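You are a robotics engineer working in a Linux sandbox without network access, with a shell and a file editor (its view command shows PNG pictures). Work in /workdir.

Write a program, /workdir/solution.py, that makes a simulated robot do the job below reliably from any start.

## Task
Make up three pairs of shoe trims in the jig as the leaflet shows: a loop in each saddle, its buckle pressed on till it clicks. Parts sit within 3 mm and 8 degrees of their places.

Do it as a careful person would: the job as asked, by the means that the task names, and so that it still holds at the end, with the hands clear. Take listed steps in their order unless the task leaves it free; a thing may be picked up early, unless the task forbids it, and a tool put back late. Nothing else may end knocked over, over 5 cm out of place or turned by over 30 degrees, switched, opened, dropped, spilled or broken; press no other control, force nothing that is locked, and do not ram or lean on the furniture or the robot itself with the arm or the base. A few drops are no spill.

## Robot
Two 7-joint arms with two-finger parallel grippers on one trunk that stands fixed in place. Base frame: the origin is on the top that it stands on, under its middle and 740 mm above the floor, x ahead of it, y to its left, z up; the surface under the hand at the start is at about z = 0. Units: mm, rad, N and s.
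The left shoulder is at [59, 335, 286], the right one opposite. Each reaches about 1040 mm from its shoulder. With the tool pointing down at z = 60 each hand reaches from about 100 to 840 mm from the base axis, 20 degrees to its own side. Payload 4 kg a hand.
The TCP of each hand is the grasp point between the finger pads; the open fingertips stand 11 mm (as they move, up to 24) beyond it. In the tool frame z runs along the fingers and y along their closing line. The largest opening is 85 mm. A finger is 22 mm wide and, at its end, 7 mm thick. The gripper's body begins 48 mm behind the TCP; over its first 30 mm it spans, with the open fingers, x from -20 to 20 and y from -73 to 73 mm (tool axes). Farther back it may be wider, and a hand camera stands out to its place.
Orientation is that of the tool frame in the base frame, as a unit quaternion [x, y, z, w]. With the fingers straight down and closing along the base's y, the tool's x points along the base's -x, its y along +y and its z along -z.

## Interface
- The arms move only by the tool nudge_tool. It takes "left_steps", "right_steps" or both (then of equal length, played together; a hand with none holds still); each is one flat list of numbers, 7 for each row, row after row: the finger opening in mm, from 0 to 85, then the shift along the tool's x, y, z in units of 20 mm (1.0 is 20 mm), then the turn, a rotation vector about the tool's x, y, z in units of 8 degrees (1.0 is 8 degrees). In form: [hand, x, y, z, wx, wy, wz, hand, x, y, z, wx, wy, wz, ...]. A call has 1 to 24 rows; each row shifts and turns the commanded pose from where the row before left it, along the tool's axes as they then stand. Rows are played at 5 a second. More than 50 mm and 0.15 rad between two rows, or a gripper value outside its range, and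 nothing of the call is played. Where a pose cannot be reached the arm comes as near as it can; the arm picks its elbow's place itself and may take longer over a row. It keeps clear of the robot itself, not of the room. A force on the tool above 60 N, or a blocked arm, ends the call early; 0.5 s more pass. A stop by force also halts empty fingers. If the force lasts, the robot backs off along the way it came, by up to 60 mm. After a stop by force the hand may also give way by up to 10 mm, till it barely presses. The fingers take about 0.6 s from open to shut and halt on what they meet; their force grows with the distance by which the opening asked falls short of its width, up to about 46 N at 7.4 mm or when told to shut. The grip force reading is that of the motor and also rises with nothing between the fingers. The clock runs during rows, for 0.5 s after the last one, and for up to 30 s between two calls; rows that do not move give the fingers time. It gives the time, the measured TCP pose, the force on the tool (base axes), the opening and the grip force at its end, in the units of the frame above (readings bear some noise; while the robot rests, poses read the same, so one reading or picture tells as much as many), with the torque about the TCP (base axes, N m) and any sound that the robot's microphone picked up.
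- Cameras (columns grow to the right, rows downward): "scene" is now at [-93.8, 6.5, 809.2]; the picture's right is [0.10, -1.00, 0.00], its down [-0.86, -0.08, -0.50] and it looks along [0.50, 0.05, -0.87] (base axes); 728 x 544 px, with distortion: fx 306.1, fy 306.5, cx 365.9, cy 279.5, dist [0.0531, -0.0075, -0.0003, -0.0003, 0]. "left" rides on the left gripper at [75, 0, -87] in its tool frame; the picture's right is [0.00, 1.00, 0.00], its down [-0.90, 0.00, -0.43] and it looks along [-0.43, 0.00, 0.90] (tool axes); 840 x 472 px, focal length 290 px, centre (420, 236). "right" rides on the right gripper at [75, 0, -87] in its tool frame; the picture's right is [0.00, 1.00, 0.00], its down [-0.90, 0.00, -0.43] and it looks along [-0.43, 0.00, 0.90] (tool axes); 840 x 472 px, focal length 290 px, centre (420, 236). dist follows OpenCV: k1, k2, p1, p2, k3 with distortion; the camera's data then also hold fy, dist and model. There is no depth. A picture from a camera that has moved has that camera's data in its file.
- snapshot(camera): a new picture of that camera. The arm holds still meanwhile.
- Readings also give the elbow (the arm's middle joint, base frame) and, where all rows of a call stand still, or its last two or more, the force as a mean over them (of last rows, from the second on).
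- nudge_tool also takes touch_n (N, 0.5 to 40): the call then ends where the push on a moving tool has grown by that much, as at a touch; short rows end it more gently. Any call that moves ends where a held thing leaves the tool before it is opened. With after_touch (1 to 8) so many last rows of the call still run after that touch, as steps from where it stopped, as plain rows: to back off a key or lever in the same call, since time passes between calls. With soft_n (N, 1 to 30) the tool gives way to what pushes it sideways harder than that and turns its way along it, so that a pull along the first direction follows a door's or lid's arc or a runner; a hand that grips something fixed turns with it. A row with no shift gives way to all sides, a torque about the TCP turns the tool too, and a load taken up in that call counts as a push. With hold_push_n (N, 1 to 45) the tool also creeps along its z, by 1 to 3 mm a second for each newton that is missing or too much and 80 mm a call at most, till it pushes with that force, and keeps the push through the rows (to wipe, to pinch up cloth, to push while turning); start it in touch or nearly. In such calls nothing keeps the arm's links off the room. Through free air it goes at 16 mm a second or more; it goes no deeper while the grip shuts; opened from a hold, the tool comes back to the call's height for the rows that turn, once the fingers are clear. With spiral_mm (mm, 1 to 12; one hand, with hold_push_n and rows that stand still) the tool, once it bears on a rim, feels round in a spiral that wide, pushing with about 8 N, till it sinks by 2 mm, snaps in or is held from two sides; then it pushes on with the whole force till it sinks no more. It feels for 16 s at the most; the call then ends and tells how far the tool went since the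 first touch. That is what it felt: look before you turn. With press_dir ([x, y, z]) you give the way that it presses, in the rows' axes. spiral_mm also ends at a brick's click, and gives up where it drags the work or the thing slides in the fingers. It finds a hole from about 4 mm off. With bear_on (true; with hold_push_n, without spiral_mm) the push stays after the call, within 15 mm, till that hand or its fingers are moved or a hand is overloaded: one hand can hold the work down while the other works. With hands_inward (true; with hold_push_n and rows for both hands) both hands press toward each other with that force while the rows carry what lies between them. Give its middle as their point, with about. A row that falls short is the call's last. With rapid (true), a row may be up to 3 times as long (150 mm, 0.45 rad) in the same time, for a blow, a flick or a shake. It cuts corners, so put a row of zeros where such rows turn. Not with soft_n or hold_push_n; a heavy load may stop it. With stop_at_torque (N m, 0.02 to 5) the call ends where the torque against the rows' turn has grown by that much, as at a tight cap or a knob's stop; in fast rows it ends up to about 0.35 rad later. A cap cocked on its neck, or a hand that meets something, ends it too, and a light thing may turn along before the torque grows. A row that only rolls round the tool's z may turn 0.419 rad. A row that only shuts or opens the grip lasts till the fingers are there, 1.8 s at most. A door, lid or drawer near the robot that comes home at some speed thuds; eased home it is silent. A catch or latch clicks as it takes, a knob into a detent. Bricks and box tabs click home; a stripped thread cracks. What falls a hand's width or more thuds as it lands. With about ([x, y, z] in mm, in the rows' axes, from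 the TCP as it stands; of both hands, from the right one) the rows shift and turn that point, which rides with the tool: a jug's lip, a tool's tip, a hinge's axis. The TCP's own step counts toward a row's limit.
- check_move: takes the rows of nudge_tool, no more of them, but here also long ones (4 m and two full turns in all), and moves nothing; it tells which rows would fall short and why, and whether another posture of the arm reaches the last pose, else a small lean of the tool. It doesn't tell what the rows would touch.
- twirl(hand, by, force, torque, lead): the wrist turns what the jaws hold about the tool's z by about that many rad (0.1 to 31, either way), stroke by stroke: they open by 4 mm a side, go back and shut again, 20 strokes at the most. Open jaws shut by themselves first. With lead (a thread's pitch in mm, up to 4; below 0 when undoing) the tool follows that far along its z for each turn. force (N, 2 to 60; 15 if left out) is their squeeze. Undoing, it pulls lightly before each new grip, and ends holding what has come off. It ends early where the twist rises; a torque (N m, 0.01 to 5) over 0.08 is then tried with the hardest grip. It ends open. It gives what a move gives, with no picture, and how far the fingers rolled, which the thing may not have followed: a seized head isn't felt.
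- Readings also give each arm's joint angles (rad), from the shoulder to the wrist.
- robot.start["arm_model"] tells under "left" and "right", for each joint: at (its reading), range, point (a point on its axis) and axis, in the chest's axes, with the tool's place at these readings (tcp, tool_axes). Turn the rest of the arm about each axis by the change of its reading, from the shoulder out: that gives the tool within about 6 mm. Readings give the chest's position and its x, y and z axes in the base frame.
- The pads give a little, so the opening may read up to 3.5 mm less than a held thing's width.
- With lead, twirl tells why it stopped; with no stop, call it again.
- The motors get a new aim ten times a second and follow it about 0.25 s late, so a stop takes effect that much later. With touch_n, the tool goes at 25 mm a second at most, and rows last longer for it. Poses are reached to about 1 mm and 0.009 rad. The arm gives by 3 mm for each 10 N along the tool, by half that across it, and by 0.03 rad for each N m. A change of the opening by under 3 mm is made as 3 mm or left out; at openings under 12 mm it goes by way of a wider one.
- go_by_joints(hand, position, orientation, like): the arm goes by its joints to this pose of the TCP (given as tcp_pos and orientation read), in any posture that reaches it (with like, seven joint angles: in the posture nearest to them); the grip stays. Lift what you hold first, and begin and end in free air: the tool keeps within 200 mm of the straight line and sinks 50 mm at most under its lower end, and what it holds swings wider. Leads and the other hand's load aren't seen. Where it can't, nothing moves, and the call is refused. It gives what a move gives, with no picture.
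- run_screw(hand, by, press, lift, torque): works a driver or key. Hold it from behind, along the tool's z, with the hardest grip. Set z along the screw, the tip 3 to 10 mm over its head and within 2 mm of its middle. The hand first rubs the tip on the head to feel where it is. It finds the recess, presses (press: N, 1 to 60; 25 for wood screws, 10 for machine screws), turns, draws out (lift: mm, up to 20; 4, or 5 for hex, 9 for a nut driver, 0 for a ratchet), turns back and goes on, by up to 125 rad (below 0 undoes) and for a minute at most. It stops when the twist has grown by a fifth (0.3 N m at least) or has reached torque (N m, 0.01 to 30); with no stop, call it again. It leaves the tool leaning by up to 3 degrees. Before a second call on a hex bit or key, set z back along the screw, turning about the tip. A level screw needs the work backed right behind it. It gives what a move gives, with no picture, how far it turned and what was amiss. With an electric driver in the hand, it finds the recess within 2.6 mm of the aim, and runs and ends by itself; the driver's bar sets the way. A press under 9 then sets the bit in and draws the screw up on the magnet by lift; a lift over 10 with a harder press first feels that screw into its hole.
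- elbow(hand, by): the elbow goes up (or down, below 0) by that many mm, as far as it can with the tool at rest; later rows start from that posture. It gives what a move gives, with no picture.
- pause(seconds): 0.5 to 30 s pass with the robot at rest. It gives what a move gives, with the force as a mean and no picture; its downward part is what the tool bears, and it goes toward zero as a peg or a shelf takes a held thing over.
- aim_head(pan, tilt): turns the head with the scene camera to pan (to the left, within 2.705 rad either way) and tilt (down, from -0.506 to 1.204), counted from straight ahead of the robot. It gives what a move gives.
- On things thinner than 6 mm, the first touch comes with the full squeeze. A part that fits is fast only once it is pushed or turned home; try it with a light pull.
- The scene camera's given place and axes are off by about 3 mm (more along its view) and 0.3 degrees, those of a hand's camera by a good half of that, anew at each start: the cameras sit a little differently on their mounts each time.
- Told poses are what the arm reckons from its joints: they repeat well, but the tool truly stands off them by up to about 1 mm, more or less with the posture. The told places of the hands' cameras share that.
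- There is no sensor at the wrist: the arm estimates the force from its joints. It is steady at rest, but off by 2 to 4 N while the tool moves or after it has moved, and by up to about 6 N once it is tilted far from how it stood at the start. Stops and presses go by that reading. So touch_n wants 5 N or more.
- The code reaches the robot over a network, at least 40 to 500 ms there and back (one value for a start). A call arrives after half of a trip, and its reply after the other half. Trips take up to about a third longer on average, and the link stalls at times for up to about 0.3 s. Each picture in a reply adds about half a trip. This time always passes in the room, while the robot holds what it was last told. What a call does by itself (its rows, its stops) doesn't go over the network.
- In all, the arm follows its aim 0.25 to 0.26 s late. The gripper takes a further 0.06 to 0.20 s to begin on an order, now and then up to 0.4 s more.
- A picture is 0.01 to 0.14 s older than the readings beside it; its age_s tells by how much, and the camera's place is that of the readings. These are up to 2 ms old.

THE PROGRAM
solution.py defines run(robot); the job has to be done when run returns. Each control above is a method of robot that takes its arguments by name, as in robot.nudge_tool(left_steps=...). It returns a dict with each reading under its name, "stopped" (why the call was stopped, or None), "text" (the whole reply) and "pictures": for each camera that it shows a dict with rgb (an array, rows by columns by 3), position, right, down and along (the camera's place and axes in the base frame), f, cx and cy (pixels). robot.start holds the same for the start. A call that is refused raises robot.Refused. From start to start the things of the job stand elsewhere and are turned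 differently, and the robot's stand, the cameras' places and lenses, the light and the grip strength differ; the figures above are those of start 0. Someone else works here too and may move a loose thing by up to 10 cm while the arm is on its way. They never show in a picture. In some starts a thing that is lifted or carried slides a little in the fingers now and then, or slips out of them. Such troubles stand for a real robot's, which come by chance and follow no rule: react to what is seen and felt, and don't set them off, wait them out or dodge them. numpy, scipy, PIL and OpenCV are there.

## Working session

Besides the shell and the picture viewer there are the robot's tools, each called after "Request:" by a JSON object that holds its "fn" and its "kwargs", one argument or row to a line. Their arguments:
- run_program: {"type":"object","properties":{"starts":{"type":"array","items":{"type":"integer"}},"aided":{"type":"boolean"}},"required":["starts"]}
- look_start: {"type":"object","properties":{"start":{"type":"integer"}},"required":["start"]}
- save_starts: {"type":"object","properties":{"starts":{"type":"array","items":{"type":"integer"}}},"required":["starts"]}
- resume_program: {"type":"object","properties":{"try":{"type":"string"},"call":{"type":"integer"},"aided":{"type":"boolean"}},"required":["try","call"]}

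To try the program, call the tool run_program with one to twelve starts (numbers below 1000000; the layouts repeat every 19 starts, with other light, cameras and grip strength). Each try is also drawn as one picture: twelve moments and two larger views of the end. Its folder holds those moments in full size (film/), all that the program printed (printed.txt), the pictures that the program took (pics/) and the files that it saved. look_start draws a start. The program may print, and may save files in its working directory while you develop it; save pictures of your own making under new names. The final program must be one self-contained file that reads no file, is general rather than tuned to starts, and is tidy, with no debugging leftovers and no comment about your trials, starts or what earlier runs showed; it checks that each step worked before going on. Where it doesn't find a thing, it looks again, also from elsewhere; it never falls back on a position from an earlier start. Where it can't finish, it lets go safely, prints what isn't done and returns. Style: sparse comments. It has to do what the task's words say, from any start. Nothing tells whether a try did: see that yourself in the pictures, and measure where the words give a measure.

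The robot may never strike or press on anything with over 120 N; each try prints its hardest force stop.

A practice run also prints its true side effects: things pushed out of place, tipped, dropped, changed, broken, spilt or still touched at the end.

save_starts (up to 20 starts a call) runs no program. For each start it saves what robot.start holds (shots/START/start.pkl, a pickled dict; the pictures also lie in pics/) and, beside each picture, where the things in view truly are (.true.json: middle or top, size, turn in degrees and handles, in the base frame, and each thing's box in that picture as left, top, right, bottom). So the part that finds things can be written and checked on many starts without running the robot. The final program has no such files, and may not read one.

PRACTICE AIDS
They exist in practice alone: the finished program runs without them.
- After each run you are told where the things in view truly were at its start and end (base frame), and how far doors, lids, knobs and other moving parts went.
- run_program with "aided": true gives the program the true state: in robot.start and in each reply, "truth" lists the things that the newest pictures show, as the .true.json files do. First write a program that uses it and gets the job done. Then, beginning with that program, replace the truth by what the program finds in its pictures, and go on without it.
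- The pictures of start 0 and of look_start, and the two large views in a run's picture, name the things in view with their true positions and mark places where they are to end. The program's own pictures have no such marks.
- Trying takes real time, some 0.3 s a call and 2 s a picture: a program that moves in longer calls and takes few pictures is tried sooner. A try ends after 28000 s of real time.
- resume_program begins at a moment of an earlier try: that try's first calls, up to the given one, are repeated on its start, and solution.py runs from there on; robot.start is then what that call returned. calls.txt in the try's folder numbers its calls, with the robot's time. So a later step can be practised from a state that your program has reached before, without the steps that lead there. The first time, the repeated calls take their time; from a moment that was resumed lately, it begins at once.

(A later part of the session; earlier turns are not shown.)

```bash
cd /workdir; cat src/p5_room.py src/p6_arm.py
```

```text
# ---------------------------------------------------------------- keeping clear

def ring(radius, z):
    angle = np.arange(8) * np.pi / 4
    return np.stack([radius * np.cos(angle), radius * np.sin(angle), np.full(8, z)], 1)


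def paired(points, opening):
    one = points + [0, opening / 2, fingertip(opening)]
    return np.concatenate([one, one * [1, -1, 1]])


def fingertips(opening):
    return paired(grid((-11, -5.5, 0, 5.5, 11), (0, 3.5, 7), (0,)), opening)


def fingers(opening):
    """Points on the two fingers, in the tool frame."""
    shaft = np.concatenate([grid((-11, 11), (0, 7), (-5, -12, -20, -29)), grid((-8, 0, 8), (13,), (-5, -12, -20, -29)),
                            grid((-18, 0, 18), (2, 20), (-38,)), grid((-13, 13), (33,), (-42,))])
    return np.concatenate([fingertips(opening), paired(shaft, opening)])


HAND_BODY = np.concatenate([grid((-20, 20), (-35, 0, 35), (-48,)), grid((-14, 14), (-73, 73), (-55, -90)),
                            grid((63, 92), (-16, 16), (-83,)), grid((102,), (-16, 16), (-105,)),
                            grid((-57,), (-20, 20), (-80, -120)), grid((50, 85), (-52, 0, 52), (-140,)),
                            ring(40, -100), ring(40, -150), ring(44, -200), ring(46, -255), ring(48, -310)])


def disc(radius):
    return cv2.getStructuringElement(cv2.MORPH_ELLIPSE, (2 * radius + 1,) * 2)


def index(points):
    i = np.clip(np.round(points[..., 0] - AREA[0]), 0, AREA[1] - AREA[0] - 1)
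    j = np.clip(np.round(points[..., 1] - AREA[2]), 0, AREA[3] - AREA[2] - 1)
    return i.astype(int), j.astype(int)


def gap(heights, points):
    """How far the lowest of these points is above what lies under it."""
    return (points[..., 2] - heights[index(points)]).min(-1)


def robot_heights():
    xy = cells(AREA, 1)
    heights = np.zeros(xy.shape[:2], 'f4')
    heights[norm(xy) < 48] = 100
    heights[(xy[..., 0] < -15) & (abs(xy[..., 1]) < 30)] = 900
    heights[norm(abs(xy - [60, 0]) - [0, 330]) < 48] = 340
    return heights


def leaflet_heights(view, beyond):
    """The leaflets are the white things behind the jig; they lean back from their lower edges."""
    area, step = (beyond, AREA[1], AREA[2], AREA[3]), 4
    top, known = view.from_above(view.rgb / view.lens.table, area, step, 0)
    white = ((top.min(2) > 1.22) & (top.max(2) < 1.3 * top.min(2)) & known).astype('u1')
    white = cv2.morphologyEx(white, cv2.MORPH_CLOSE, np.ones((5, 5), 'u1'))
    white = cv2.morphologyEx(white, cv2.MORPH_OPEN, np.ones((3, 5), 'u1'))
    front = grey_opening(np.where(white.any(0), beyond + step * white.argmax(0), AREA[1] - 30), 25).repeat(step)
    return np.clip(2.2 * (np.arange(AREA[0], AREA[1])[:, None] - front + 8), 0, 275).astype('f4')


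def stamp_fixture(heights, shape, T):
    for low, high in shape.boxes[np.argsort(shape.boxes[:, 1, 2])]:
        corners = moved(T, rectangle(low[0], high[0], low[1], high[1], 0)[:, 0])
        corners = np.round((corners[:, 1::-1] - [AREA[2], AREA[0]]) * 16).astype('i4')
        cv2.fillConvexPoly(heights, corners, float(high[2]), shift=4)


class Item:
    def __init__(self, shape, colour, T, score=1):
        self.shape, self.colour, self.pose, self.score = shape, colour, T, score

    def like(self, other):
        return self.shape is other.shape and self.colour == other.colour

    def distance(self, T):
        return norm(self.pose[:3, 3] - T[:3, 3])


class Room:
    """What stands on the table, as far as it is known."""

    def __init__(self, scene, jig):
        self.jig, self.rests, self.loose, self.seated, self.traces = jig, [], [], {}, []
        self.walls = np.maximum(robot_heights(), leaflet_heights(scene, jig[0, 3] + 90))
        self.clutter = np.zeros_like(self.walls)
        self.ceiling = np.maximum(cv2.dilate(self.walls, disc(12)) + 12, 72)

    def seat(self, shape, saddle):
        return self.jig @ pose(SADDLES[saddle] + Z * shape.seat)

    def heights(self, without=()):
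        heights = np.zeros_like(self.walls)
        for shape, T in [(REST, T) for T in self.rests] + [(JIG, self.jig)]:
            stamp_fixture(heights, shape, T)
        for item in [*self.loose, *self.seated.values()]:
            if item not in without:
                skin = moved(item.pose, item.shape.skin)
                np.maximum.at(heights, index(skin), skin[:, 2])
        return np.maximum(heights, self.walls)

    def in_place(self, item, saddle):
        error = inv(self.seat(item.shape, saddle)) @ item.pose
        return (norm(error[:2, 3]) < 2.2 and abs(error[2, 3]) < (2.3 if item.shape is LOOP else 4)
                and abs(error[0, 1]) < 5 * DEG and error[2, 2] > np.cos(8 * DEG))

    def trace(self, item, T):
        self.traces.append(Item(item.shape, item.colour, T))

    def trust(self, item):
        """The item's score against that of a clear sighting. A poorer one will do where such a part may have fallen."""
        expected = any(item.like(trace) and norm((item.pose - trace.pose)[:2, 3]) < 130 for trace in self.traces)
        return item.score / item.shape.sure * (1.7 if expected else 1)

    def covered(self, saddle):
        """Whether a buckle hides this saddle's loop."""
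        return any(item.shape is BUCKLE and item.distance(self.seat(BUCKLE, saddle)) < 30 for item in [*self.loose, *self.seated.values()])

    def waiting(self, shape, colour):
        """The saddles that still wait for such a part."""
        return [saddle for saddle in range(len(SADDLES)) if WANTED[shape][saddle % 3] == colour and (shape, saddle) not in self.seated]

    def in_the_way(self, item, shape, saddle):
        skin = moved(inv(self.seat(shape, saddle)) @ item.pose, item.shape.skin)
        return ((abs(skin[:, :2]) < (36, 30)).all(1) & (skin[:, 2] > -7)).any()

    def phantom(self, item):
        """Whether this is only another sighting of a part that is already in the jig."""
        for other in self.seated.values():
            alike, over = other.colour == item.colour, (abs((inv(other.pose) @ item.pose)[:2, 3]) < (45, 12)).all()
            if item.distance(other.pose) < 14 and (alike or item.shape is LOOP or other.shape is BUCKLE):
                return True
            if alike and over and item.score < .7 * item.shape.sure:
                return True
        return False

    def settle(self, item, views):
        """Correct the fit: a buckle on level ground lies flat, and no part lies inside what bears it."""
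        heights, skin = self.heights([item, *self.loose]), item.shape.skin
        if item.shape is BUCKLE and abs(item.pose[2, 2]) > np.cos(14 * DEG):
            face_up = item.pose[2, 2] > 0
            flat = levelled(item.pose) @ spin(X, 0 if face_up else np.pi)
            ground = heights[index(moved(flat, np.array([X, -X]) * (25 if face_up else 6)))]
            excess = moved(flat, skin)[:, 2].min() - ground[0]
            if ground[0] == ground[1] < 20 and abs(excess) < 4.5:
                item.pose = best_fit(BUCKLE, item.colour, views, pose(-Z * excess) @ flat @ NUDGES, (((4, 3, 3, 2, 2), 1),), PLANAR)[0]
        item.pose = pose(Z * np.clip(-.3 - gap(cv2.erode(heights, disc(2)), moved(item.pose, skin)), 0, 3)) @ item.pose

    def find_rests(self, views, area):
        spots = spot_fixture(REST, views, area, 2.5, np.arange(0, 180, 3) * DEG, 5)
        spots = [T for score, T in spots if score > .3 and norm(T[:3, 3] - self.jig[:3, 3]) > 130]
        self.rests = [adjusted(REST, best_views(views, T, 4), T, 7) for T in spots]

    def follow_rests(self, views, item):
        """Note where the rests near this part now stand; what lies on them has moved with them."""
        for rest in self.rests:
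            if item.distance(rest) < 160:
                (score, T), = spot_fixture(REST, views, around(rest, 140), 2.5, yaw(rest) + np.arange(-9, 10, 3) * DEG)
                T = adjusted(REST, views, T if score > .3 and norm(T[:3, 3] - rest[:3, 3]) < 35 else rest, 7)
                for other in self.loose:
                    if (abs((inv(rest) @ other.pose)[:2, 3]) < REST.boxes[0, 1, :2]).all():
                        other.pose = T @ inv(rest) @ other.pose
                rest[:] = T

    def find_parts(self, views, area):
        found = []
        for shape, colour in [(shape, colour) for shape in WANTED for colour in WANTED[shape] if self.waiting(shape, colour)]:
            spots = spot_part(shape, colour, views, area, 2, 14 if shape is LOOP else 22, 16)
            spots = [T for hint, T in spots if hint > .12 and self.walls[index(T[:3, 3])] < 15][:8]
            for trace in [trace for trace in self.traces if trace.shape is shape and trace.colour == colour][-2:]:
                nearby = spot_part(shape, colour, views, around(trace.pose, 130), 2, 20, 5)
                spots += [T for hint, T in nearby if hint > .04 and all(norm((T - other)[:2, 3]) > 12 for other in spots)]
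            found += [Item(shape, colour, *fit_part(shape, colour, best_views(views, T), T)) for T in spots if best_views(views, T)]
        self.loose = []
        for item in sorted(found, key=lambda item: -item.score / item.shape.sure):
            known = any(item.distance(other.pose) < 16 or (item.colour == other.colour and item.distance(other.pose) < 27)
                        for other in self.loose)
            if self.trust(item) > .45 and -3 < item.pose[2, 3] < 80 and not known and not self.phantom(item):
                self.loose.append(item)
                self.settle(item, best_views(views, item.pose) or views[:1])

    def find_clutter(self, views, area):
        """Whatever is neither bare table nor known counts as an obstacle, and so does what was not seen."""
        bare = np.zeros(self.walls.shape, bool)
        seen = (colour_field(views, 'table', area, 2, 0) > .35).repeat(2, 0).repeat(2, 1)
        i, j = index(np.array([area[0], area[2]]))
        bare[i:i + seen.shape[0], j:j + seen.shape[1]] = seen
        unknown = ~bare & (cv2.dilate(self.heights(), disc(12)) == 0)
        self.clutter = 66 * cv2.morphologyEx(unknown.astype('f4'), cv2.MORPH_OPEN, disc(3))


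# ---------------------------------------------------------------- arms

UPPER_ARM, FOREARM, HAND_LENGTH = 420.8, 314.4, 309.5
SWIVELS = np.array([0, 15, -15, 32, -32]) * DEG
DETOURS = pose(sorted(grid((0, -70, -140, 70), (0,), (30, 90, 180, 280)), key=norm))
LIFTS = sorted(grid((0,), (-.08, -.2, -.35, -.5, -.7), (0,), (0, .15, .35, .6, -.2), (0,), (0,), (0,)), key=norm)


def zyz(R, sign):
    """Angles about z, y and z that make up these rotations, with the middle one of the given sign."""
    return (np.arctan2(sign * R[..., 1, 2], sign * R[..., 0, 2]), sign * np.arccos(np.clip(R[..., 2, 2], -1, 1)),
            np.arctan2(sign * R[..., 2, 1], -sign * R[..., 2, 0]))


class Arm:
    def __init__(self, robot, name):
        self.robot, self.name, self.lens = robot, name, Lens()
        self.side = 1 if name == 'left' else -1
        self.shoulder = np.array([60, 330 * self.side, 286])
        self.signs = np.array([-self.side, 1, self.side, 1, self.side, 1, self.side])
        self.limits = np.array(robot.start['arm_model'][name]['range'])
        self.reading, self.sounds, self.load, self.jig = robot.start, [], np.zeros((0, 3)), None
        self.aim, self.opening = self.tool, min(85, self.width)

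    @property
    def tool(self):
        return pose(self.reading[f'{self.name}_tcp_pos'], Rotation.from_quat(self.reading[f'{self.name}_orientation']).as_rotvec())

    @property
    def joints(self):
        return np.array(self.reading[f'{self.name}_joint angles'])

    @property
    def width(self):
        return self.reading[f'{self.name}_grip_width']

    @property
    def holding(self):
        return self.width > self.opening + 1

    def tool_at(self, joints):
        a = np.moveaxis(joints * self.signs, -1, 0)
        return (pose(self.shoulder) @ spin(Z, a[0]) @ spin(Y, a[1]) @ pose(Z * UPPER_ARM, a[2][..., None] * Z) @ spin(Y, a[3])
                @ pose(Z * FOREARM, a[4][..., None] * Z) @ spin(Y, a[5]) @ pose(Z * HAND_LENGTH, (a[6] + np.pi)[..., None] * Z))

    def postures(self, tools):
        """Ten postures for each tool pose, with a cost for each that is infinite where it is out of reach."""
        tools = tools[..., None, :, :]
        wrist = tools[..., :3, 3] - HAND_LENGTH * tools[..., :3, 2] - self.shoulder
        bend = np.arccos(np.clip((dot(wrist, wrist) - UPPER_ARM ** 2 - FOREARM ** 2) / (2 * UPPER_ARM * FOREARM), -1, 1))
        lean = np.arccos(unit(wrist)[..., 2]) - np.arctan2(FOREARM * np.sin(bend), UPPER_ARM + FOREARM * np.cos(bend))
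        swivel = np.tile(SWIVELS, 2)
        upper = spin(unit(wrist), swivel) @ spin(Z, np.arctan2(wrist[..., 1], wrist[..., 0])) @ spin(Y, lean)
        hand = inv(upper @ spin(Y, bend)) @ tools @ spin(Z, np.pi)
        q = np.stack(np.broadcast_arrays(*zyz(upper, np.where(upper[..., 2, 0] > 0, -1, 1)), bend,
                                         *zyz(hand, np.repeat([1, -1], len(SWIVELS)))), -1) * self.signs
        room = np.minimum(q - self.limits[:, 0], self.limits[:, 1] - q)
        awkward = np.hypot(np.sin(np.minimum(abs(q[..., 5]), 1)), .5 * np.cos(q[..., 4]))
        cost = (abs(swivel) + abs(q[..., 2]) + 4 * np.maximum(0, .3 - room[..., [4, 5, 6]]).sum(-1)
                + 4 * np.maximum(0, .1 - room[..., 3]) + 5 * np.maximum(0, .4 - awkward))
        return q, np.where((room > [.1, .1, .1, .025, .1, .1, .1]).all(-1) & (bend > .4) & (abs(q[..., 0]) < 2.2), cost, np.inf)

    def travel(self, joints):
        return abs(joints - self.joints).max(-1)

    def note(self, reading):
        self.reading = reading
        if reading.get('heard'):
            self.sounds.append(str(reading['heard']))
        if reading['stopped']:
            self.aim = self.tool
        return not reading['stopped']

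    def clicked(self):
        return any('snap' in sound or 'click' in sound for sound in self.sounds)

    def route(self, goal, clear):
        """Postures by which the joints can get to the goal while the hand stays clear, or None."""
        def free(a, b, leaving=False):
            n = int(abs(b - a).max() / .025) + 2
            tools = self.tool_at(a + (b - a) * np.linspace(0, 1, n)[:, None])
            ok = clear(tools)
            if leaving:
                ok |= (norm(tools[:, :3, 3] - tools[0, :3, 3]) < 50) & (np.cumsum(ok) == 0) & (tools[:, 2, 3] > tools[0, 2, 3] - 2)
            return ok.all()

        start = self.joints
        if free(start, goal, True):
            return [goal]
        tools = self.tool_at(start + (goal - start) * np.array([[.5], [.2], [.8], [0], [1]]))
        vias = (DETOURS[:, None] @ tools).reshape(-1, 4, 4)
        q, cost = self.postures(vias[clear(vias)])
        cost = cost + abs(q - start).max(-1) + abs(q - goal).max(-1)
        ways = [[via[costs.argmin()], goal] for via, costs in zip(q, cost) if costs.min() < np.inf]
        ways += [[start + lift, goal + lift, goal] for lift in LIFTS if max(start[3], goal[3]) + lift[3] < self.limits[3, 1] - .03]
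        return next((way for way in ways if free(start, way[0], True) and all(map(free, way, way[1:]))), None)

    def swing(self, goal, clear):
        """Go to this posture through free air. False if there is no way or the move was cut short."""
        route = self.route(goal, clear)
        return route is not None and all(self.move_joints(q) for q in route)

    def move_joints(self, q, halvings=2):
        T = self.tool_at(q)
        try:
            reading = self.robot.go_by_joints(hand=self.name, position=T[:3, 3].tolist(), like=q.tolist(),
                                              orientation=Rotation.from_matrix(T[:3, :3]).as_quat().tolist())
        except self.robot.Refused:
            return halvings > 0 and all(self.move_joints(part, halvings - 1) for part in ((self.joints + q) / 2, q))
        self.aim = T
        return self.note(reading) and norm(self.tool[:3, 3] - T[:3, 3]) < 5

    def rows(self, target, step):
        change = inv(self.aim) @ target
        shift, turn = change[:3, 3], rotvec(change)
        n = int(np.clip(np.ceil(max(norm(shift) / step, norm(turn) / .1)), 1, 24))
        shifts = turned(spin(-turn, np.arange(n) / n), shift[None] / n)[:, 0]
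        return np.column_stack([np.full(n, self.opening), shifts / 20, np.tile(turn / n / (8 * DEG), (n, 1))]).ravel().tolist()

    def slide(self, target, step=20, **options):
        """Go to this pose in a straight line. False if the move was cut short."""
        reading = self.robot.nudge_tool(**{f'{self.name}_steps': self.rows(target, step)}, **options)
        self.aim = target
        return self.note(reading)

    def can_slide(self, target):
        return 'fall short' not in self.robot.check_move(**{f'{self.name}_steps': self.rows(target, 10)})['text']

    def stay(self, rows, **options):
        return self.note(self.robot.nudge_tool(**{f'{self.name}_steps': [float(self.opening), 0, 0, 0, 0, 0, 0] * rows}, **options))

    def push(self, force, rows=6, **options):
        """Bear straight down with this force."""
        self.stay(rows, hold_push_n=force, press_dir=(-self.tool[2, :3]).tolist(), **options)
        self.aim = self.tool

    def grip(self, opening):
        self.opening = opening
        return self.stay(3)

    def view(self):
        return View(self.robot.snapshot(camera=self.name)['pictures'][self.name], self.lens, self.width)
```

```bash
cd /workdir; cat src/p7_plan.py
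```

```text
# ---------------------------------------------------------------- planning

DOWN, HALF_TURN = spin(Y, np.pi), spin(Z, np.array([0, np.pi]))
REGRASP = 5


def grips(axis, width, rim, spots, depths, skews):
    """Ways to pinch a part across this axis: tool poses in its frame, their widths and their costs."""
    g = grid(range(len(spots)), np.arange(0, 360, 6) * DEG, depths, (0, np.pi), np.array(skews) * DEG)
    spots, tip, skew = spots[g[:, 0].astype(int)], fingertip(width), g[:, 4]
    aside = width / 2 * np.sin(abs(skew))
    tools = (pose(spots, g[:, 1:2] * axis) @ spin(Z, np.pi / 2 * axis[0]) @ DOWN @ spin(X, skew)
             @ pose((g[:, 2] + aside - tip)[:, None] * Z, g[:, 3:4] * Z))
    contact = moved(inv(tools), rim)
    hold = (np.clip((tip - contact[..., 2] - aside[:, None]) / (max(depths) / 3), 0, 1) * (abs(contact[..., 0]) < 11)).sum(1)
    cost = 4 * np.maximum(0, 1 - hold / 20) + .04 * norm(spots[:, :2]) + 5 * abs(skew)
    return tools[hold > 7], np.full((hold > 7).sum(), width), cost[hold > 7]


BUCKLE_RIM = grid(np.r_[-11:-5:.5, 5.5:11.5:.5], (0,), (.9,))
GRIPS = {
    LOOP: [np.concatenate(column) for column in zip(
        grips(Y, 29, loop_arch(np.arange(-32, 33), 0, 1.4), loop_arch(np.array([0, 7, -7, 14, -14, 21, -21]), 0, 1.4),
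              (3.5, 5.5, 7.8, 11), (0, 15, -15)),
        grips(Y, 29, loop_arch(np.arange(-32, 33), 0, 1.4), grid((20, -20), (0,), (-7, -8.5)), (5.5, 7.8), (0,)),
        grips(X, 65.6, grid((0,), range(-14, 15), (-3.4,)), grid((0,), (0, 6, -6), (-3.4,)), (1, 2, 4, 7, 11), (0, 8, -8, 16, -16)))],
    BUCKLE: [np.concatenate(column) for column in zip(
        grips(Y, 29, BUCKLE_RIM, np.array([.9 * Z]), (2.8, 3.6, 6), (0, 12, -12)),
        grips(Y, 29, BUCKLE_RIM, grid((5, -5, 8, -8), (0,), (-7.6, -8.2, -8.8)), (3.6,), (0,)),
        grips(X, 55.2, grid((0,), range(-5, 6), (-3,)), np.array([-3 * Z]), (5.5, 8, 11), (0, 8, -8, 16, -16)))],
}
PLAIN_GRIPS = spin(Y, np.array([-6, 0, 6]) * DEG) @ DOWN @ pose(-23.5 * Z)


def lean(tools):
    return np.arccos(np.clip(-tools[..., 2, 2], -1, 1))


def upward(tools):
    """The steepest direction in which the hand can move without its fingers closing in on what is between them."""
    return unit(Z - tools[..., 2, 1, None] * tools[..., :3, 1])


def lowest(poses, points):
    return (poses[..., 2, :3] @ points.T).min(-1) + poses[..., 2, 3]


def ways_to_lie(shape):
    """Poses in which the part may be let go over the origin. It comes to lie face up from all but the last."""
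    lies = pose(turn=np.concatenate([np.outer((0, 25, -25, 50, -50), X), np.outer((25, -25, 50, -50, 62, -62), Y), [180 * X]]) * DEG)
    touching = turned(lies, shape.skin)[..., 2] < lowest(lies, shape.skin)[:, None] + .05
    feet = touching @ shape.skin / touching.sum(1, keepdims=True)
    return pose(feet * [1, 1, 0]) @ lies @ pose(-feet)


def hand_points(opening):
    return np.concatenate([fingers(opening), HAND_BODY])


def hover(tools, points, along):
    """The tool poses drawn back, in the given directions, until the hand is above everything on the table."""
    rise = np.maximum(76 - lowest(tools, points), 30)
    return pose(along * (rise / along[..., 2])[..., None]) @ tools


def posture(arm, tools, above):
    """The best posture for hovering from which the arm can also go down to the tool pose, and its cost."""
    (low, cost), (high, extra) = arm.postures(tools), arm.postures(above)
    cost = np.where(abs(high - low).max(-1) < 1, cost + .3 * extra + .15 * arm.travel(high), np.inf)
    return np.take_along_axis(high, cost.argmin(-1)[..., None, None], -2)[..., 0, :], cost.min(-1)


class Planner:
    """Weighs up how to take one part and where to put it: into its saddle, or on the table for a better grip."""

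    def __init__(self, room, arms, item, saddle, failures):
        self.room, self.arms, self.item, self.saddle, self.failures = room, arms, item, saddle, failures
        self.shape = item.shape
        self.heights = room.heights([item, room.seated.get((LOOP, saddle))])
        self.grown = [cv2.dilate(self.heights, disc(radius)) for radius in (1, 3)]
        self.lies, self.stages = ways_to_lie(self.shape), None
        self.at_best = {arm: self.seating(arm, PLAIN_GRIPS)[1].min() for arm in arms}

    def tightness(self, tools, *openings):
        """A cost for how closely the hand passes other things; infinite where it would run into them."""
        digits = moved(tools, np.concatenate([fingertips(opening) for opening in openings[:-1]] + [fingers(openings[-1])]))
        body = moved(tools, HAND_BODY)
        exact, close, roomy = (gap(heights, digits) for heights in (self.heights, *self.grown))
        cost = .6 * np.clip(1.2 - roomy, 0, 4) + 2.5 * np.clip(.6 - close, 0, 3) + 4 * np.maximum(0, -exact)
        cost += 4 * (np.minimum(gap(self.room.clutter, digits), gap(self.room.clutter, body)) < 0)
        return np.where((exact > -2.5) & (gap(self.grown[1], body) > 4), cost, np.inf)

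    def distrust(self, arm, tools):
        """A cost for being like a move that has failed before."""
        cost = np.zeros(tools.shape[:-2])
        for name, T in self.failures:
            apart = norm(tools[..., :3, 3] - T[:3, 3]) / 40 + norm(norm(tools[..., :3, :3] - T[:3, :3])) / .6
            cost += (name == arm.name) * 4 * np.exp(-apart ** 2)
        return np.minimum(cost, 8)

    def access(self, arm, tools, opening, along, load=None):
        """Hovering postures for these tool poses, and the cost of getting there."""
        points = hand_points(opening) if load is None else np.concatenate([hand_points(opening), load])
        above = hover(tools, points, along)
        q, cost = posture(arm, tools, above)
        cost = cost + self.distrust(arm, tools) + np.maximum(0, -arm.side * tools[..., 1, 3] - 60) / 60
        return q, np.where(gap(self.room.ceiling, moved(above, points)) > 0, cost, np.inf)

    def seating(self, arm, grips):
        """For each grip and both ways round: the hovering posture and the cost of going straight into the saddle."""
        tools = self.room.seat(self.shape, self.saddle) @ HALF_TURN @ grips[:, None]
        fits = (abs(grips[:, 1, 1]) > .9) & (lean(grips) < (26 if self.shape is LOOP else 13) * DEG)
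        cost = 2 * lean(grips) + 6 * abs(grips[:, 1, 2]) + .03 * abs(grips[:, 0, 3] + grips[:, 0, 2] * 20)
        if self.shape is BUCKLE:
            # Fingertips that reach below the buckle would meet the loop before the prongs do.
            overhang = -lowest(grips, fingertips(29))
            fits, cost = fits & (overhang < 3.8), cost + 2 * np.maximum(0, overhang - 2)
        q, costs = np.zeros((len(grips), 2, 7)), np.full((len(grips), 2), np.inf)
        if fits.any():
            q[fits], costs[fits] = self.access(arm, tools[fits], 29, Z, self.shape.box * [1, 1, 0] + 32 * Z)
            costs[fits] += cost[fits, None] + self.tightness(tools[fits], 29, 40)
        return q, costs

    def suits(self, arm, grip):
        """Whether this grip is good enough to seat the part with."""
        return grip is not None and self.seating(arm, grip[None])[1].min() < min(self.at_best.values()) + 2 * REGRASP

    def laying(self, grips, width, slack=0):
        """For each grip and each way to lie on the table: its cost, and how far the part has to fall."""
        tools = self.lies @ grips[:, None]
        fall = np.maximum(0, np.maximum(1 - lowest(tools, fingertips(width)), 9 - lowest(tools, HAND_BODY)))
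        cost = REGRASP * np.minimum(1 + .5 * np.arccos(self.lies[:, 2, 2]) ** 2, 4) + lean(tools) + .25 * fall + min(*self.at_best.values(), 20)
        return np.where((lean(tools) < (80 + slack) * DEG) & (fall < 8 + slack), cost, np.inf), fall

    def free_places(self):
        """Places on bare table, and what it costs to take the part further from there if it lies face up or face down."""
        bare = (np.maximum(self.heights, self.room.clutter) == 0).astype('u1')
        spots = grid(range(140, 500, 20), range(AREA[2], AREA[3], 20), (0,))
        space = cv2.distanceTransform(bare, cv2.DIST_L2, 5)[index(spots)]
        way = .002 * (norm(spots - self.item.pose[:3, 3]) + norm(spots - self.room.jig[:3, 3])) + .03 * np.maximum(0, 65 - space)
        way += sum(2.5 * np.exp(-(norm((spots - trace.pose[:3, 3])[:, :2]) / 60) ** 2) for trace in self.room.traces[:-1] if trace.like(self.item))
        best = [i for i in np.argsort(way) if space[i] > 42 and i % 2 == 0][:90]
        places = (pose(spots[best])[:, None] @ spin(Z, np.arange(0, 360, 30) * DEG)).reshape(-1, 4, 4)
        seaters, costs = [arm for arm in self.arms if self.at_best[arm] < np.inf] or self.arms, []
        for arms, grip in ((seaters, pose(Z * 28) @ DOWN @ HALF_TURN), (self.arms, pose(Z * 12 + X * 15) @ spin(Y, 56 * DEG) @ pose(Z * 22) @ DOWN[None])):
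            tools = places[:, None] @ grip
            onward = np.min([self.access(arm, tools, 41, Z)[1] for arm in arms], 0) + self.tightness(tools, 41)
            costs.append(way[best].repeat(12) + onward.min(1))
        return places, *costs

    def staging(self, arm, grip, width, slack=0):
        """The best way to lay down a part held like this: (cost, tool pose, hovering posture, where the part ends)."""
        self.stages = self.stages or self.free_places()
        places, face_up, face_down = self.stages
        options = [(np.inf, None, None, None)]
        (costs,), (falls,) = self.laying(grip[None], width, slack)
        for i in np.argsort(costs)[:min(3, np.isfinite(costs).sum())]:
            flipped = self.lies[i, 2, 2] < 0
            tools = pose(falls[i] * Z) @ places @ self.lies[i] @ grip
            q, access = self.access(arm, tools, width, upward(tools), moved(inv(grip), self.shape.box))
            total = costs[i] + (face_down if flipped else face_up) + access + self.tightness(tools, width, width + 12)
            k = total.argmin()
            options.append((total[k], tools[k], q[k], places[k] @ self.lies[-1 if flipped else 0]))
        return min(options, key=lambda option: option[0])

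    def grips(self):
        """The usual grips; for a buckle that has tumbled between two saddles also lengthwise ones in line with the jig."""
        T, jig = self.item.pose, self.room.jig
        if self.shape is LOOP or abs(T[:3, 0] @ jig[:3, 0]) < .9 or self.item.distance(jig) > 125:
            return GRIPS[self.shape]
        g = grid((0,), range(-8, 9), (-.5, 1, 2.5, 5), (90 * DEG, -90 * DEG))
        middle = pose([*T[:2, 3], lowest(T, BUCKLE.skin) + fingertip(55.2)], Z * yaw(jig))
        extra = inv(T) @ middle @ pose(g[:, :3], g[:, 3:] * Z) @ DOWN, np.full(len(g), 55.2), 2 + .2 * abs(g[:, 1]) + .5 * g[:, 2]
        return [np.concatenate(column) for column in zip(GRIPS[BUCKLE], extra)]

    def grasp(self, arms, bias):
        """The best way to take the part: (arm, grip, width, opening, hovering posture), or None."""
        grips, widths, costs = self.grips()
        options = []
        for width, margin in itertools.product(np.unique(widths), (6.5, 4, 2.5)):
            chosen = (widths == width) & (lean(self.item.pose @ grips) < 62 * DEG)
            some, opening = grips[chosen], width + 2 * margin
            tools = self.item.pose @ some
            cost = costs[chosen] + lean(tools) + .25 * (6.5 - margin) + self.tightness(tools, width, width + margin, opening)
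            laid = self.laying(some, width)[0].min(1)
            kept = np.argsort(cost + laid)[:min(np.isfinite(cost + laid).sum(), 900)]
            some, tools, cost, laid = some[kept], tools[kept], cost[kept], laid[kept]
            for arm in arms if len(some) else ():
                q, access = self.access(arm, tools, opening, upward(tools))
                direct = self.seating(arm, some)[1].min(1)
                for i in np.flatnonzero(access < np.inf):
                    options.append((cost[i] + access[i] + bias(arm), direct[i], laid[i] + 1, (arm, some[i], width, opening, q[i])))
        options.sort(key=lambda option: option[0] + min(option[1:3]))
        best, weighed = (np.inf, None), []
        for cost, direct, laid, plan in options:
            if cost + min(direct, laid) > best[0] - .3 or len(weighed) > 25:
                break
            arm, grip, width = plan[:3]
            if direct > laid and not any(arm is other and norm(grip[:3, :3] - like[:3, :3]).max() < .15 for other, like in weighed):
                weighed.append((arm, grip))
                direct = min(direct, self.staging(arm, grip, width)[0])
            best = min(best, (cost + direct, plan), key=lambda option: option[0])
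        return best[1]

    def shove(self, arm):
        """The best way to push the part into the open with the shut fingers: (start, end, hovering posture), or None."""
        skin, steps = moved(self.item.pose, self.shape.skin[::29]), np.arange(0, 220, 4)
        centre, floor = self.item.pose[:3, 3], skin[:, 2].min()
        core, fixed = centre + (skin - centre) * [.6, .6, 1] + Z * 2, self.room.heights(self.room.loose)
        obstacles, pushes = np.maximum(self.grown[0], self.room.clutter), []
        if not self.grown[1][index(centre + (skin - centre) * 1.5)].any():
            return None
        for heading in spin(Z, np.arange(0, 360, 2) * DEG):
            shifts = steps[:, None, None] * heading[:3, 0]
            way = (gap(fixed, core + shifts) > 0) & (gap(self.room.clutter, skin + shifts + Z * 9) > 0)
            out = self.grown[1][index(skin + shifts)].max(1) == 0
            behind = ((skin - centre) @ heading[:3, 0]).min() - 15
            for aside in (0, 3, -3, 6, -6, 9, -9):
                tool = pose([*centre[:2], floor + 1.2 + fingertip(0)]) @ heading @ pose([behind, aside, 0]) @ DOWN
                hand = moved(tool, hand_points(0)) + shifts
                ends = np.flatnonzero(np.cumprod(way & (gap(obstacles, hand) > 0)) * (steps > 15))
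                if len(ends):
                    end = ends[out[ends].argmax()] if out[ends].any() else ends[:10][-1]
                    cost = steps[end] / 60 + 8 * (not out[end]) + .1 * abs(aside) + (gap(self.grown[1], hand[:end]) < 0).mean()
                    pushes += [(cost, start, pose(shifts[end, 0]) @ start) for start in tool @ HALF_TURN]
        if not pushes:
            return None
        cost, starts, ends = map(np.array, zip(*pushes))
        q, access = self.access(arm, starts, 0, Z)
        cost += access + posture(arm, ends, starts)[1]
        return (starts[cost.argmin()], ends[cost.argmin()], q[cost.argmin()]) if cost.min() < np.inf else None
```

```bash
cd /workdir; cat src/p8_job.py
```

```text
# ---------------------------------------------------------------- the job

SEARCH = np.array([(0, 0, 0), (0, 0, 0), (1.4, 0, 0), (-1.4, 0, 0), (0, 1.4, 0), (0, -1.4, 0)])
PRESS_OPENING = 24
# Tool poses for pressing, in the buckle's frame. Leaning about the centre of its arch keeps both fingertips on it.
PRESSES = (pose(-63 * Z) @ spin(Y, np.arange(-8, 9, 2) * DEG)[:, None] @ pose(67 * Z) @ spin(Z, np.pi / 2) @ HALF_TURN @ DOWN
           @ pose(-Z * fingertip(PRESS_OPENING))).reshape(-1, 4, 4)


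class Stuck(Exception):
    pass


class Job:
    def __init__(self, robot):
        self.robot = robot
        self.arms = [Arm(robot, 'left'), Arm(robot, 'right')]
        self.active, self.room = None, None
        self.failures, self.misses, self.doubts, self.snapped = [], [], [], set()
        self.surveys, self.stale = 0, True

    # ---- getting about

    def clear(self, arm):
        points = np.concatenate([hand_points(arm.opening), arm.load])
        return lambda tools: gap(self.room.ceiling, moved(tools, points)) > 0

    def reach(self, arm, tools, cost):
        """Go to the cheapest of these tool poses that can be reached."""
        q, costs = arm.postures(tools)
        costs = costs + .5 * arm.travel(q) + np.where(self.clear(arm)(tools), cost, np.inf)[:, None]
        for _ in range(8):
            i, j = np.unravel_index(costs.argmin(), costs.shape)
            if costs[i, j] == np.inf:
                break
            if arm.swing(q[i, j], self.clear(arm)):
                return True
            costs = costs + 3 * np.exp(-norm(q - q[i, j]) ** 2)
        return False

    def park(self, arm):
        places = pose(grid((210, 300), (590 * arm.side,), (300,)))[:, None] @ spin(Z, np.arange(0, 360, 30) * DEG) @ DOWN
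        return self.reach(arm, places.reshape(-1, 4, 4), 0)

    def use(self, arm):
        if arm is not self.active:
            self.park(next(other for other in self.arms if other is not arm))
            self.room.jig = self.room.jig if arm.jig is None else arm.jig
        self.active = arm
        return arm

    def nearer(self, point):
        return self.arms[0 if point[1] > self.room.jig[1, 3] / 2 else 1]

    # ---- looking

    def look(self, arm, target, distance, seen=(), twist=0, facing=Z):
        """A picture of the target, from a direction unlike those of the views already seen. None if there is no way."""
        g = grid(np.array([0, 14, 28, 40]) * DEG, np.arange(0, 360, 30) * DEG, np.arange(0, 360, 30) * DEG, (1, 1.3))
        g = g[(g[:, 0] > 0) | (g[:, 1] == 0)]
        rays = pose(target) @ spin(Z, g[:, 1]) @ spin(Y, np.pi - g[:, 0]) @ spin(Z, g[:, 2]) @ pose(-Z * distance * g[:, 3:])
        tools = rays @ spin(X, -14 * DEG) @ inv(CAMERA)
        cost = .7 * lean(tools) + g[:, 0] + 5 * (g[:, 3] - 1) + 6 * np.maximum(0, .7 - abs(rays[:, :3, 2] @ facing))
        for view in seen:
            apart = np.arccos(np.clip(rays[:, :3, 2] @ unit(target - view.camera[:3, 3]), -1, 1))
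            cost += 4 * np.exp(-apart / (20 * DEG)) + twist * np.maximum(0, rays[:, :3, 0] @ view.camera[:3, 0]) ** 2
        sight = target + (rays[:, None, :3, 3] - target) * np.linspace(.3, 1, 15)[:, None]
        cost[gap(self.room.ceiling, sight + 45 * Z) < 0] = np.inf
        return arm.view() if self.reach(self.use(arm), tools, cost) else None

    def looks(self, arm, target, distance, count, seen=(), **wishes):
        views = list(seen)
        for _ in range(count):
            view = self.look(arm, target, distance, views, **wishes)
            views += [view] if view else []
        return views

    def find_jig(self):
        picture = self.robot.start['pictures']['scene']
        for pan in (None, 0, .5, -.5):
            if pan is not None:
                self.robot.aim_head(pan=pan, tilt=1.05)
                picture = self.robot.snapshot(camera='scene')['pictures']['scene']
            scene = View(picture, Lens())
            scene.lens.learn_table([scene])
            (score, jig), = spot_fixture(JIG, [scene], (60, 600, -650, 650), 2, np.arange(-45, 46, 3) * DEG)
            if score > .36:
                self.room = Room(scene, jig)
                return
        raise Stuck('the jig was not found')

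    def calibrate(self, arm):
        """Learn how the hand's camera sits, from views of the jig."""
        views, jig = [], self.room.jig
        for count in (4, 2, 2):
            views = self.looks(arm, jig[:3, 3] + 25 * Z, 210, count, views, twist=2)
            if len(views) < 3:
                continue
            arm.lens.offset = np.eye(4)
            yaws = yaw(jig) + np.arange(-4, 5) * DEG
            found, score = calibrate(arm.lens, views, spot_fixture(JIG, views, around(jig, 150), 1.5, yaws)[0][1])
            if score > .5:
                self.room.jig = arm.jig = found
                return views
        raise Stuck(f'the {arm.name} hand camera could not make out the jig')

    def survey(self):
        """Look over the table round the jig and note all that lies there. Each round looks from other places."""
        middle = int(self.room.jig[1, 3])
        shift, height = ((0, 320), (60, 270), (-70, 270))[self.surveys % 3]
        area, views = (20, 580, max(middle - 560, -800), min(middle + 560, 800)), []
        spots = grid((150, 380), middle + shift + np.arange(-400, 401, 200), (10,))
        for arm in sorted(self.arms, key=lambda arm: arm is not self.active):
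            own = self.calibrate(arm) if arm.jig is None else []
            todo = [spot for spot in spots if self.nearer(spot) is arm]
            while todo:
                todo.sort(key=lambda spot: -norm(spot - arm.tool[:3, 3]))
                own += self.looks(arm, todo.pop(), height, 1)
            for trace in self.room.traces[-1:]:
                own += self.looks(arm, trace.pose[:3, 3] * [1, 1, 0], 230, 2 * (self.nearer(trace.pose[:3, 3]) is arm))
            if arm.lens.table is None:
                arm.lens.learn_table(own)
            views += own
        self.room.find_rests(views, area)
        self.room.find_parts(views, area)
        self.room.find_clutter(views, area)
        self.surveys, self.stale = self.surveys + 1, False

    def inspect(self, arm, item):
        """Look at the part closely until its pose is certain. False if it isn't there."""
        shape, views, seen = item.shape, [], Item(item.shape, item.colour, item.pose, 0)
        for count in (2, 3, 4):
            face = seen.pose[:3, 2]
            views = [view for view in views if abs(unit((view.camera - seen.pose)[:3, 3]) @ face) > .3]
            views = self.looks(arm, item.pose[:3, 3], 185, count - len(views), views, facing=face)
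            if len(views) > 1:
                seen.pose, seen.score = fit_part(shape, item.colour, views, item.pose)
                if self.room.trust(seen) < .3 or (seen.score > shape.sure and (shape is LOOP or seen.pose[2, 2] > .99)):
                    break
        if self.room.trust(seen) < .72 or self.room.phantom(seen):
            self.doubts.append(item)
            self.room.loose.remove(item)
            self.stale |= item.score > .72 * shape.sure
            return False
        self.room.jig = adjusted(JIG, views, arm.jig, 2.5)
        self.room.follow_rests(views, item)
        item.pose, item.score = seen.pose, seen.score
        self.room.settle(item, views)
        return True

    def sits(self, item, saddle, views=()):
        """Whether the part is seen to be in its place."""
        for count in (max(0, 2 - len(views)), 1, 1):
            views = self.looks(self.active, self.room.seat(item.shape, saddle)[:3, 3], 185, count, views)
            if len(views) > 1:
                self.room.jig = adjusted(JIG, views, self.active.jig, 2.5)
                starts = self.room.seat(item.shape, saddle) @ NUDGES
                item.pose, score = best_fit(item.shape, item.colour, views, starts, (((4, 3, 3, 2, 2), 1),), LEVEL)
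                if score > .55 * item.shape.sure and self.room.in_place(item, saddle):
                    return True
        self.stale = True
        return False

    def audit(self):
        """Look over the jig; whatever is no longer in its place has to be found and seated again."""
        seated = self.room.seated
        views = self.looks(self.nearer(self.room.jig[:3, 3]), self.room.jig[:3, 3] + 30 * Z, 200, 3, twist=2)
        for shape, saddle in itertools.product((BUCKLE, LOOP), range(len(SADDLES))):
            item, near = seated.get((shape, saddle)), best_views(views, self.room.seat(shape, saddle))
            if item and (shape is BUCKLE or not self.room.covered(saddle)) and not self.sits(item, saddle, near):
                del seated[shape, saddle]

    def held(self, arm, item, grip):
        """Look at the part in the hand. Gives the view and the grip as seen, which is None if the hand is empty."""
        view, shape, stages = arm.view(), item.shape, (((6, 4, 3), 6), ((3, 2, 2), 1))
        if not arm.holding:
            return view, None
        if shape is BUCKLE and lean(grip) > 45 * DEG:
            return view, grip
        if shape is BUCKLE:
            # One view hardly tells a buckle's depth, and so near the fingertips it can only slide along its length.
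            starts = arm.tool @ inv(grip) @ pose(grid((0, 3, -3, 7, -7), (0,), (0,)))
            T, score = best_fit(shape, item.colour, [view], starts, stages, PLANAR)
            return view, inv(T) @ arm.tool if score > .3 * shape.sure else grip
        slides = pose(grid((0, 4, -4, 9, -9), (0,), (0, 4, -4)))[:, None] @ spin(Y, np.array([0, 12, -12]) * DEG)
        starts = arm.tool @ pose(Z * 22) @ slides.reshape(-1, 4, 4) @ pose(Z * -22) @ inv(grip)
        shape = shape.squeezed(abs(grip[:2, 1]).argmax(), arm.width)
        kept, kept_score = best_fit(shape, item.colour, [view], starts[:1], (((3, 2, 2), 1),), PLANAR)
        T, score = best_fit(shape, item.colour, [view], starts, stages, PINCHED if abs(grip[1, 1]) > .99 else FREE)
        return view, inv(T if score > max(1.03 * kept_score, .4 * shape.sure) else kept) @ arm.tool

    # ---- handling

    def planner(self, item, saddle):
        return Planner(self.room, self.arms, item, saddle, self.failures)

    def fail(self, arm, tool):
        self.failures.append((arm.name, tool))
        return False

    def withdraw(self, arm):
        points = np.concatenate([hand_points(arm.opening), arm.load])
        return arm.slide(hover(arm.aim, points, upward(arm.aim)), step=12)

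    def release(self, arm, opening):
        arm.grip(min(85, opening))
        arm.load, arm.aim = arm.load[:0], arm.tool
        self.withdraw(arm)

    def descend(self, arm, tool, beyond=0):
        """Bring the hand down to this pose, or a little beyond, until it touches. Gives how far above it the hand stands then."""
        arm.slide(pose(upward(tool) * 16) @ tool, step=10, touch_n=15)
        arm.slide(pose(upward(tool) * -beyond) @ tool, step=2, touch_n=6)
        return arm.tool[2, 3] - tool[2, 3]

    def shove(self, arm, item, saddle):
        """Push a part that can't be gripped to where there is room for the fingers."""
        plan = self.planner(item, saddle).shove(arm)
        if plan:
            start, end, q = plan
            self.use(arm).grip(0)
            if arm.swing(q, self.clear(arm)) and arm.can_slide(start):
                if self.descend(arm, start) < 2 and arm.can_slide(end):
                    arm.slide(end, step=8, touch_n=12)
                    item.pose = pose((arm.tool - start)[:3, 3]) @ item.pose
                    self.room.trace(item, item.pose)
                    arm.slide(pose(-5 * unit((end - start)[:3, 3])) @ arm.aim)
                self.withdraw(arm)
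            self.fail(arm, start)
        return plan

    def pick(self, item, saddle):
        """Take the part up. Gives (arm, grip, width), or something false."""
        def plan(arms):
            return self.planner(item, saddle).grasp(arms, lambda arm: .3 * (arm is not self.active))

        arm = (plan(self.arms) or [self.nearer(item.pose[:3, 3])])[0]
        if not self.inspect(arm, item):
            return None
        chosen = plan(self.arms)
        if chosen and chosen[0] is not arm:
            arm = chosen[0]
            chosen = self.inspect(arm, item) and plan([arm])
        if not chosen or sum(item.distance(T) < 25 for T in self.misses) % 3 == 2:
            self.misses.append(item.pose)
            if item in self.room.loose and self.shove(arm, item, saddle):
                return None
        if not chosen:
            self.doubts.append(item)
            return None
        _, grip, width, opening, q = chosen
        tool = item.pose @ grip
        self.use(arm).grip(opening)
        if not arm.swing(q, self.clear(arm)) or not arm.can_slide(tool):
            return self.fail(arm, tool)
        T, score = best_fit(item.shape, item.colour, [arm.view()], item.pose @ NUDGES, (((4, 3, 2, 2), 1),), PLANAR)
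        if score < .35 * min(item.score, item.shape.sure) or item.distance(T) > 3.5:
            return self.fail(arm, tool)
        self.room.trace(item, tool)
        if self.descend(arm, tool) < 3:
            grip = inv(item.pose) @ arm.tool
            arm.grip(width - (12 if item.shape is BUCKLE else 6 if width < 40 else 9))
            if arm.holding and width - 8 < arm.width < width + 2:
                arm.load = moved(inv(grip), item.shape.box)
                self.withdraw(arm)
                return arm, grip, width
        self.release(arm, opening)
        self.misses.append(item.pose)
        return self.fail(arm, tool)

    def lay_aside(self, arm, item, grip, width, saddle):
        """Put the part on bare table, to be taken again in a better way."""
        planner = self.planner(item, saddle)
        for _ in range(5):
            cost, tool, q, place = planner.staging(arm, grip, width, slack=5)
            if cost == np.inf or not arm.holding:
                break
            if arm.swing(q, self.clear(arm)) and arm.can_slide(tool):
                if self.descend(arm, tool, 3) < 8 and arm.holding:
                    item.pose = place
                    return self.release(arm, width + 12)
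                self.withdraw(arm)
            self.fail(arm, tool)
        self.put_back(arm, item, grip, width)

    def put_back(self, arm, item, grip, width):
        tool = item.pose @ grip
        above = hover(tool, np.concatenate([hand_points(arm.opening), arm.load]), upward(tool))
        if not arm.holding:
            arm.load, self.stale = arm.load[:0], True
        elif self.reach(arm, above[None], 0):
            self.descend(arm, tool, 3)
            self.release(arm, width + 8)
        else:
            self.put_down(arm)
        self.fail(arm, tool)

    def put_down(self, arm):
        """Set what the hand holds on whatever is under it."""
        arm.slide(pose(-Z * moved(arm.tool, arm.load)[:, 2].min()) @ arm.aim, step=5, touch_n=6)
        self.release(arm, arm.width + 12)
        self.stale = True

    def aim(self, arm, item, grip, saddle):
        """From above the saddle: the grip as it now is, and the tool pose that seats the part."""
        view, grip = self.held(arm, item, grip)
        if grip is None:
            return None, None
        self.room.jig = adjusted(JIG, [view], arm.jig, 2.5)
        tools = self.room.seat(item.shape, saddle) @ HALF_TURN @ grip
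        return grip, tools[(tools[:, :3, 0] @ arm.tool[:3, 0]).argmax()]

    def insert(self, arm, shape, saddle, tool):
        """Lower the held part into its place; a buckle then feels for the slots with its prongs."""
        arm.sounds.clear()
        height = self.descend(arm, tool, 3)
        if shape is LOOP or not arm.holding:
            return height < 2.5 and arm.holding
        if not -2 < height < 6:
            return False
        arm.push(10, rows=3, spiral_mm=4)
        if arm.clicked():
            self.snapped.add(saddle)
        return True

    def deliver(self, arm, item, grip, width, saddle):
        """Put the held part into its saddle if the grip allows that, else on the table. True in the first case."""
        planner = self.planner(item, saddle)
        taken, grip = grip, self.held(arm, item, grip)[1]

        def good():
            # One view can't tell how a buckle that has slid now sits in the fingers.
            return planner.suits(arm, grip) and (item.shape is LOOP or norm(inv(grip)[:3, 3] - inv(taken)[:3, 3]) < 2.2)

        for offset in SEARCH:
            if not good():
                break
            (q,), (cost,) = planner.seating(arm, grip[None])
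            if not arm.swing(q[cost.argmin()], self.clear(arm)):
                grip = grip if arm.holding else None
                self.fail(arm, arm.tool_at(q[cost.argmin()]))
                continue
            grip, tool = self.aim(arm, item, grip, saddle)
            if not good():
                break
            if not arm.can_slide(tool):
                self.fail(arm, tool)
            elif self.insert(arm, item.shape, saddle, pose(turned(self.room.jig, offset)) @ tool):
                self.release(arm, 40)
                return True
            else:
                self.withdraw(arm)
        if arm.holding and grip is not None:
            self.lay_aside(arm, item, grip, width, saddle)
        else:
            arm.load, self.stale = arm.load[:0], True
        return False

    def press(self, saddle):
        """Press the buckle with both fingertips, harder and harder. True if it clicks."""
        for arm in sorted(self.arms, key=lambda arm: arm is not self.active):
            self.use(arm).grip(PRESS_OPENING)
            tools = self.room.seat(BUCKLE, saddle) @ PRESSES
            q, cost = posture(arm, tools, hover(tools, hand_points(PRESS_OPENING), Z))
            for i in np.argsort(cost + 20 * lean(tools))[:min(4, np.isfinite(cost).sum())]:
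                if arm.swing(q[i], self.clear(arm)) and arm.can_slide(tools[i]):
                    arm.sounds.clear()
                    self.descend(arm, tools[i], 3)
                    for force in (14, 22, 30, 38, 45):
                        if not arm.clicked() and abs(arm.tool[2, 3] - tools[i, 2, 3]) < 5:
                            arm.push(force)
                    arm.push(2)
                    self.withdraw(arm)
                    if arm.clicked():
                        self.snapped.add(saddle)
                    return arm.clicked()
        return False

    # ---- the whole

    def doubted(self, item):
        return sum(other.shape is item.shape and item.distance(other.pose) < 20 for other in self.doubts)

    def choose(self, shape, colour):
        """The most promising loose part of this kind; one that lies on the jig comes first."""
        def promise(item):
            on_jig = item.score > .8 * shape.sure and item.distance(self.room.jig) < 115
            return min(item.score / shape.sure, 1) + .002 * item.pose[2, 3] - .2 * self.doubted(item) + .4 * on_jig

        for _ in range(3):
            if self.stale:
                self.survey()
                if self.room.traces and self.room.traces[-1].distance(self.room.jig) < 200:
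                    self.audit()
            items = [item for item in self.room.loose if item.shape is shape and item.colour == colour and promise(item) > .2]
            if items:
                return max(items, key=promise)
            self.stale = True
        return None

    def attempt(self, item, saddle):
        """One try at getting the part into its place."""
        if not self.room.in_place(item, saddle) or (item.shape is BUCKLE and saddle not in self.snapped):
            taken = self.pick(item, saddle)
            if not taken:
                return False
            delivered = self.deliver(taken[0], item, *taken[1:], saddle)
            self.room.trace(item, taken[0].tool)
            if not delivered:
                return False
        return self.sits(item, saddle) and (item.shape is LOOP or saddle in self.snapped or self.press(saddle))

    def clear_away(self, item):
        """Take a part off the jig, where it hinders another."""
        saddle = (self.room.waiting(item.shape, item.colour) or [0])[0]
        taken = self.pick(item, saddle)
        if taken:
            self.lay_aside(taken[0], item, *taken[1:], saddle)
            self.room.trace(item, taken[0].tool)

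    def fill(self, shape, saddle):
        room = self.room
        for _ in range(14):
            item = self.choose(shape, WANTED[shape][saddle % 3])
            if item is None or (shape is BUCKLE and (LOOP, saddle) not in room.seated):
                return
            hindrances = [other for other in room.loose
                          if other is not item and room.in_the_way(other, shape, saddle) and self.doubted(other) < 3]
            known = len(room.traces)
            if hindrances:
                self.clear_away(hindrances[0])
            elif min(self.planner(item, saddle).at_best.values()) == np.inf:
                return
            elif self.attempt(item, saddle):
                room.loose.remove(item)
                room.seated[shape, saddle] = item
                del room.traces[known:]
                self.failures.clear()
                return

    def missing(self, shapes=(LOOP, BUCKLE)):
        seated = self.room.seated if self.room else {}
        return [key for key in itertools.product(shapes, range(len(SADDLES))) if key not in seated]

    def work(self):
        self.find_jig()
        for shapes in ((LOOP,), (LOOP, BUCKLE)):
            for _ in range(3):
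                for shape, saddle in self.missing(shapes):
                    if shape is LOOP or (LOOP, saddle) in self.room.seated:
                        self.fill(shape, saddle)
                self.audit()
                if not self.missing(shapes):
                    break

    def finish(self):
        for arm in self.arms if self.room else ():
            if len(arm.load):
                self.put_down(arm)
            self.park(arm)


def run(robot):
    job = Job(robot)
    for step in (job.work, job.finish):
        try:
            step()
        except Exception as trouble:
            print(f'Had to stop: {trouble!r}')
    for shape, saddle in job.missing():
        print(f'Not done: the {WANTED[shape][saddle % 3]} {shape.name} of the {("far", "near")[saddle // 3]} row.')
    if not job.missing():
        print('All six trims are made up.')
```

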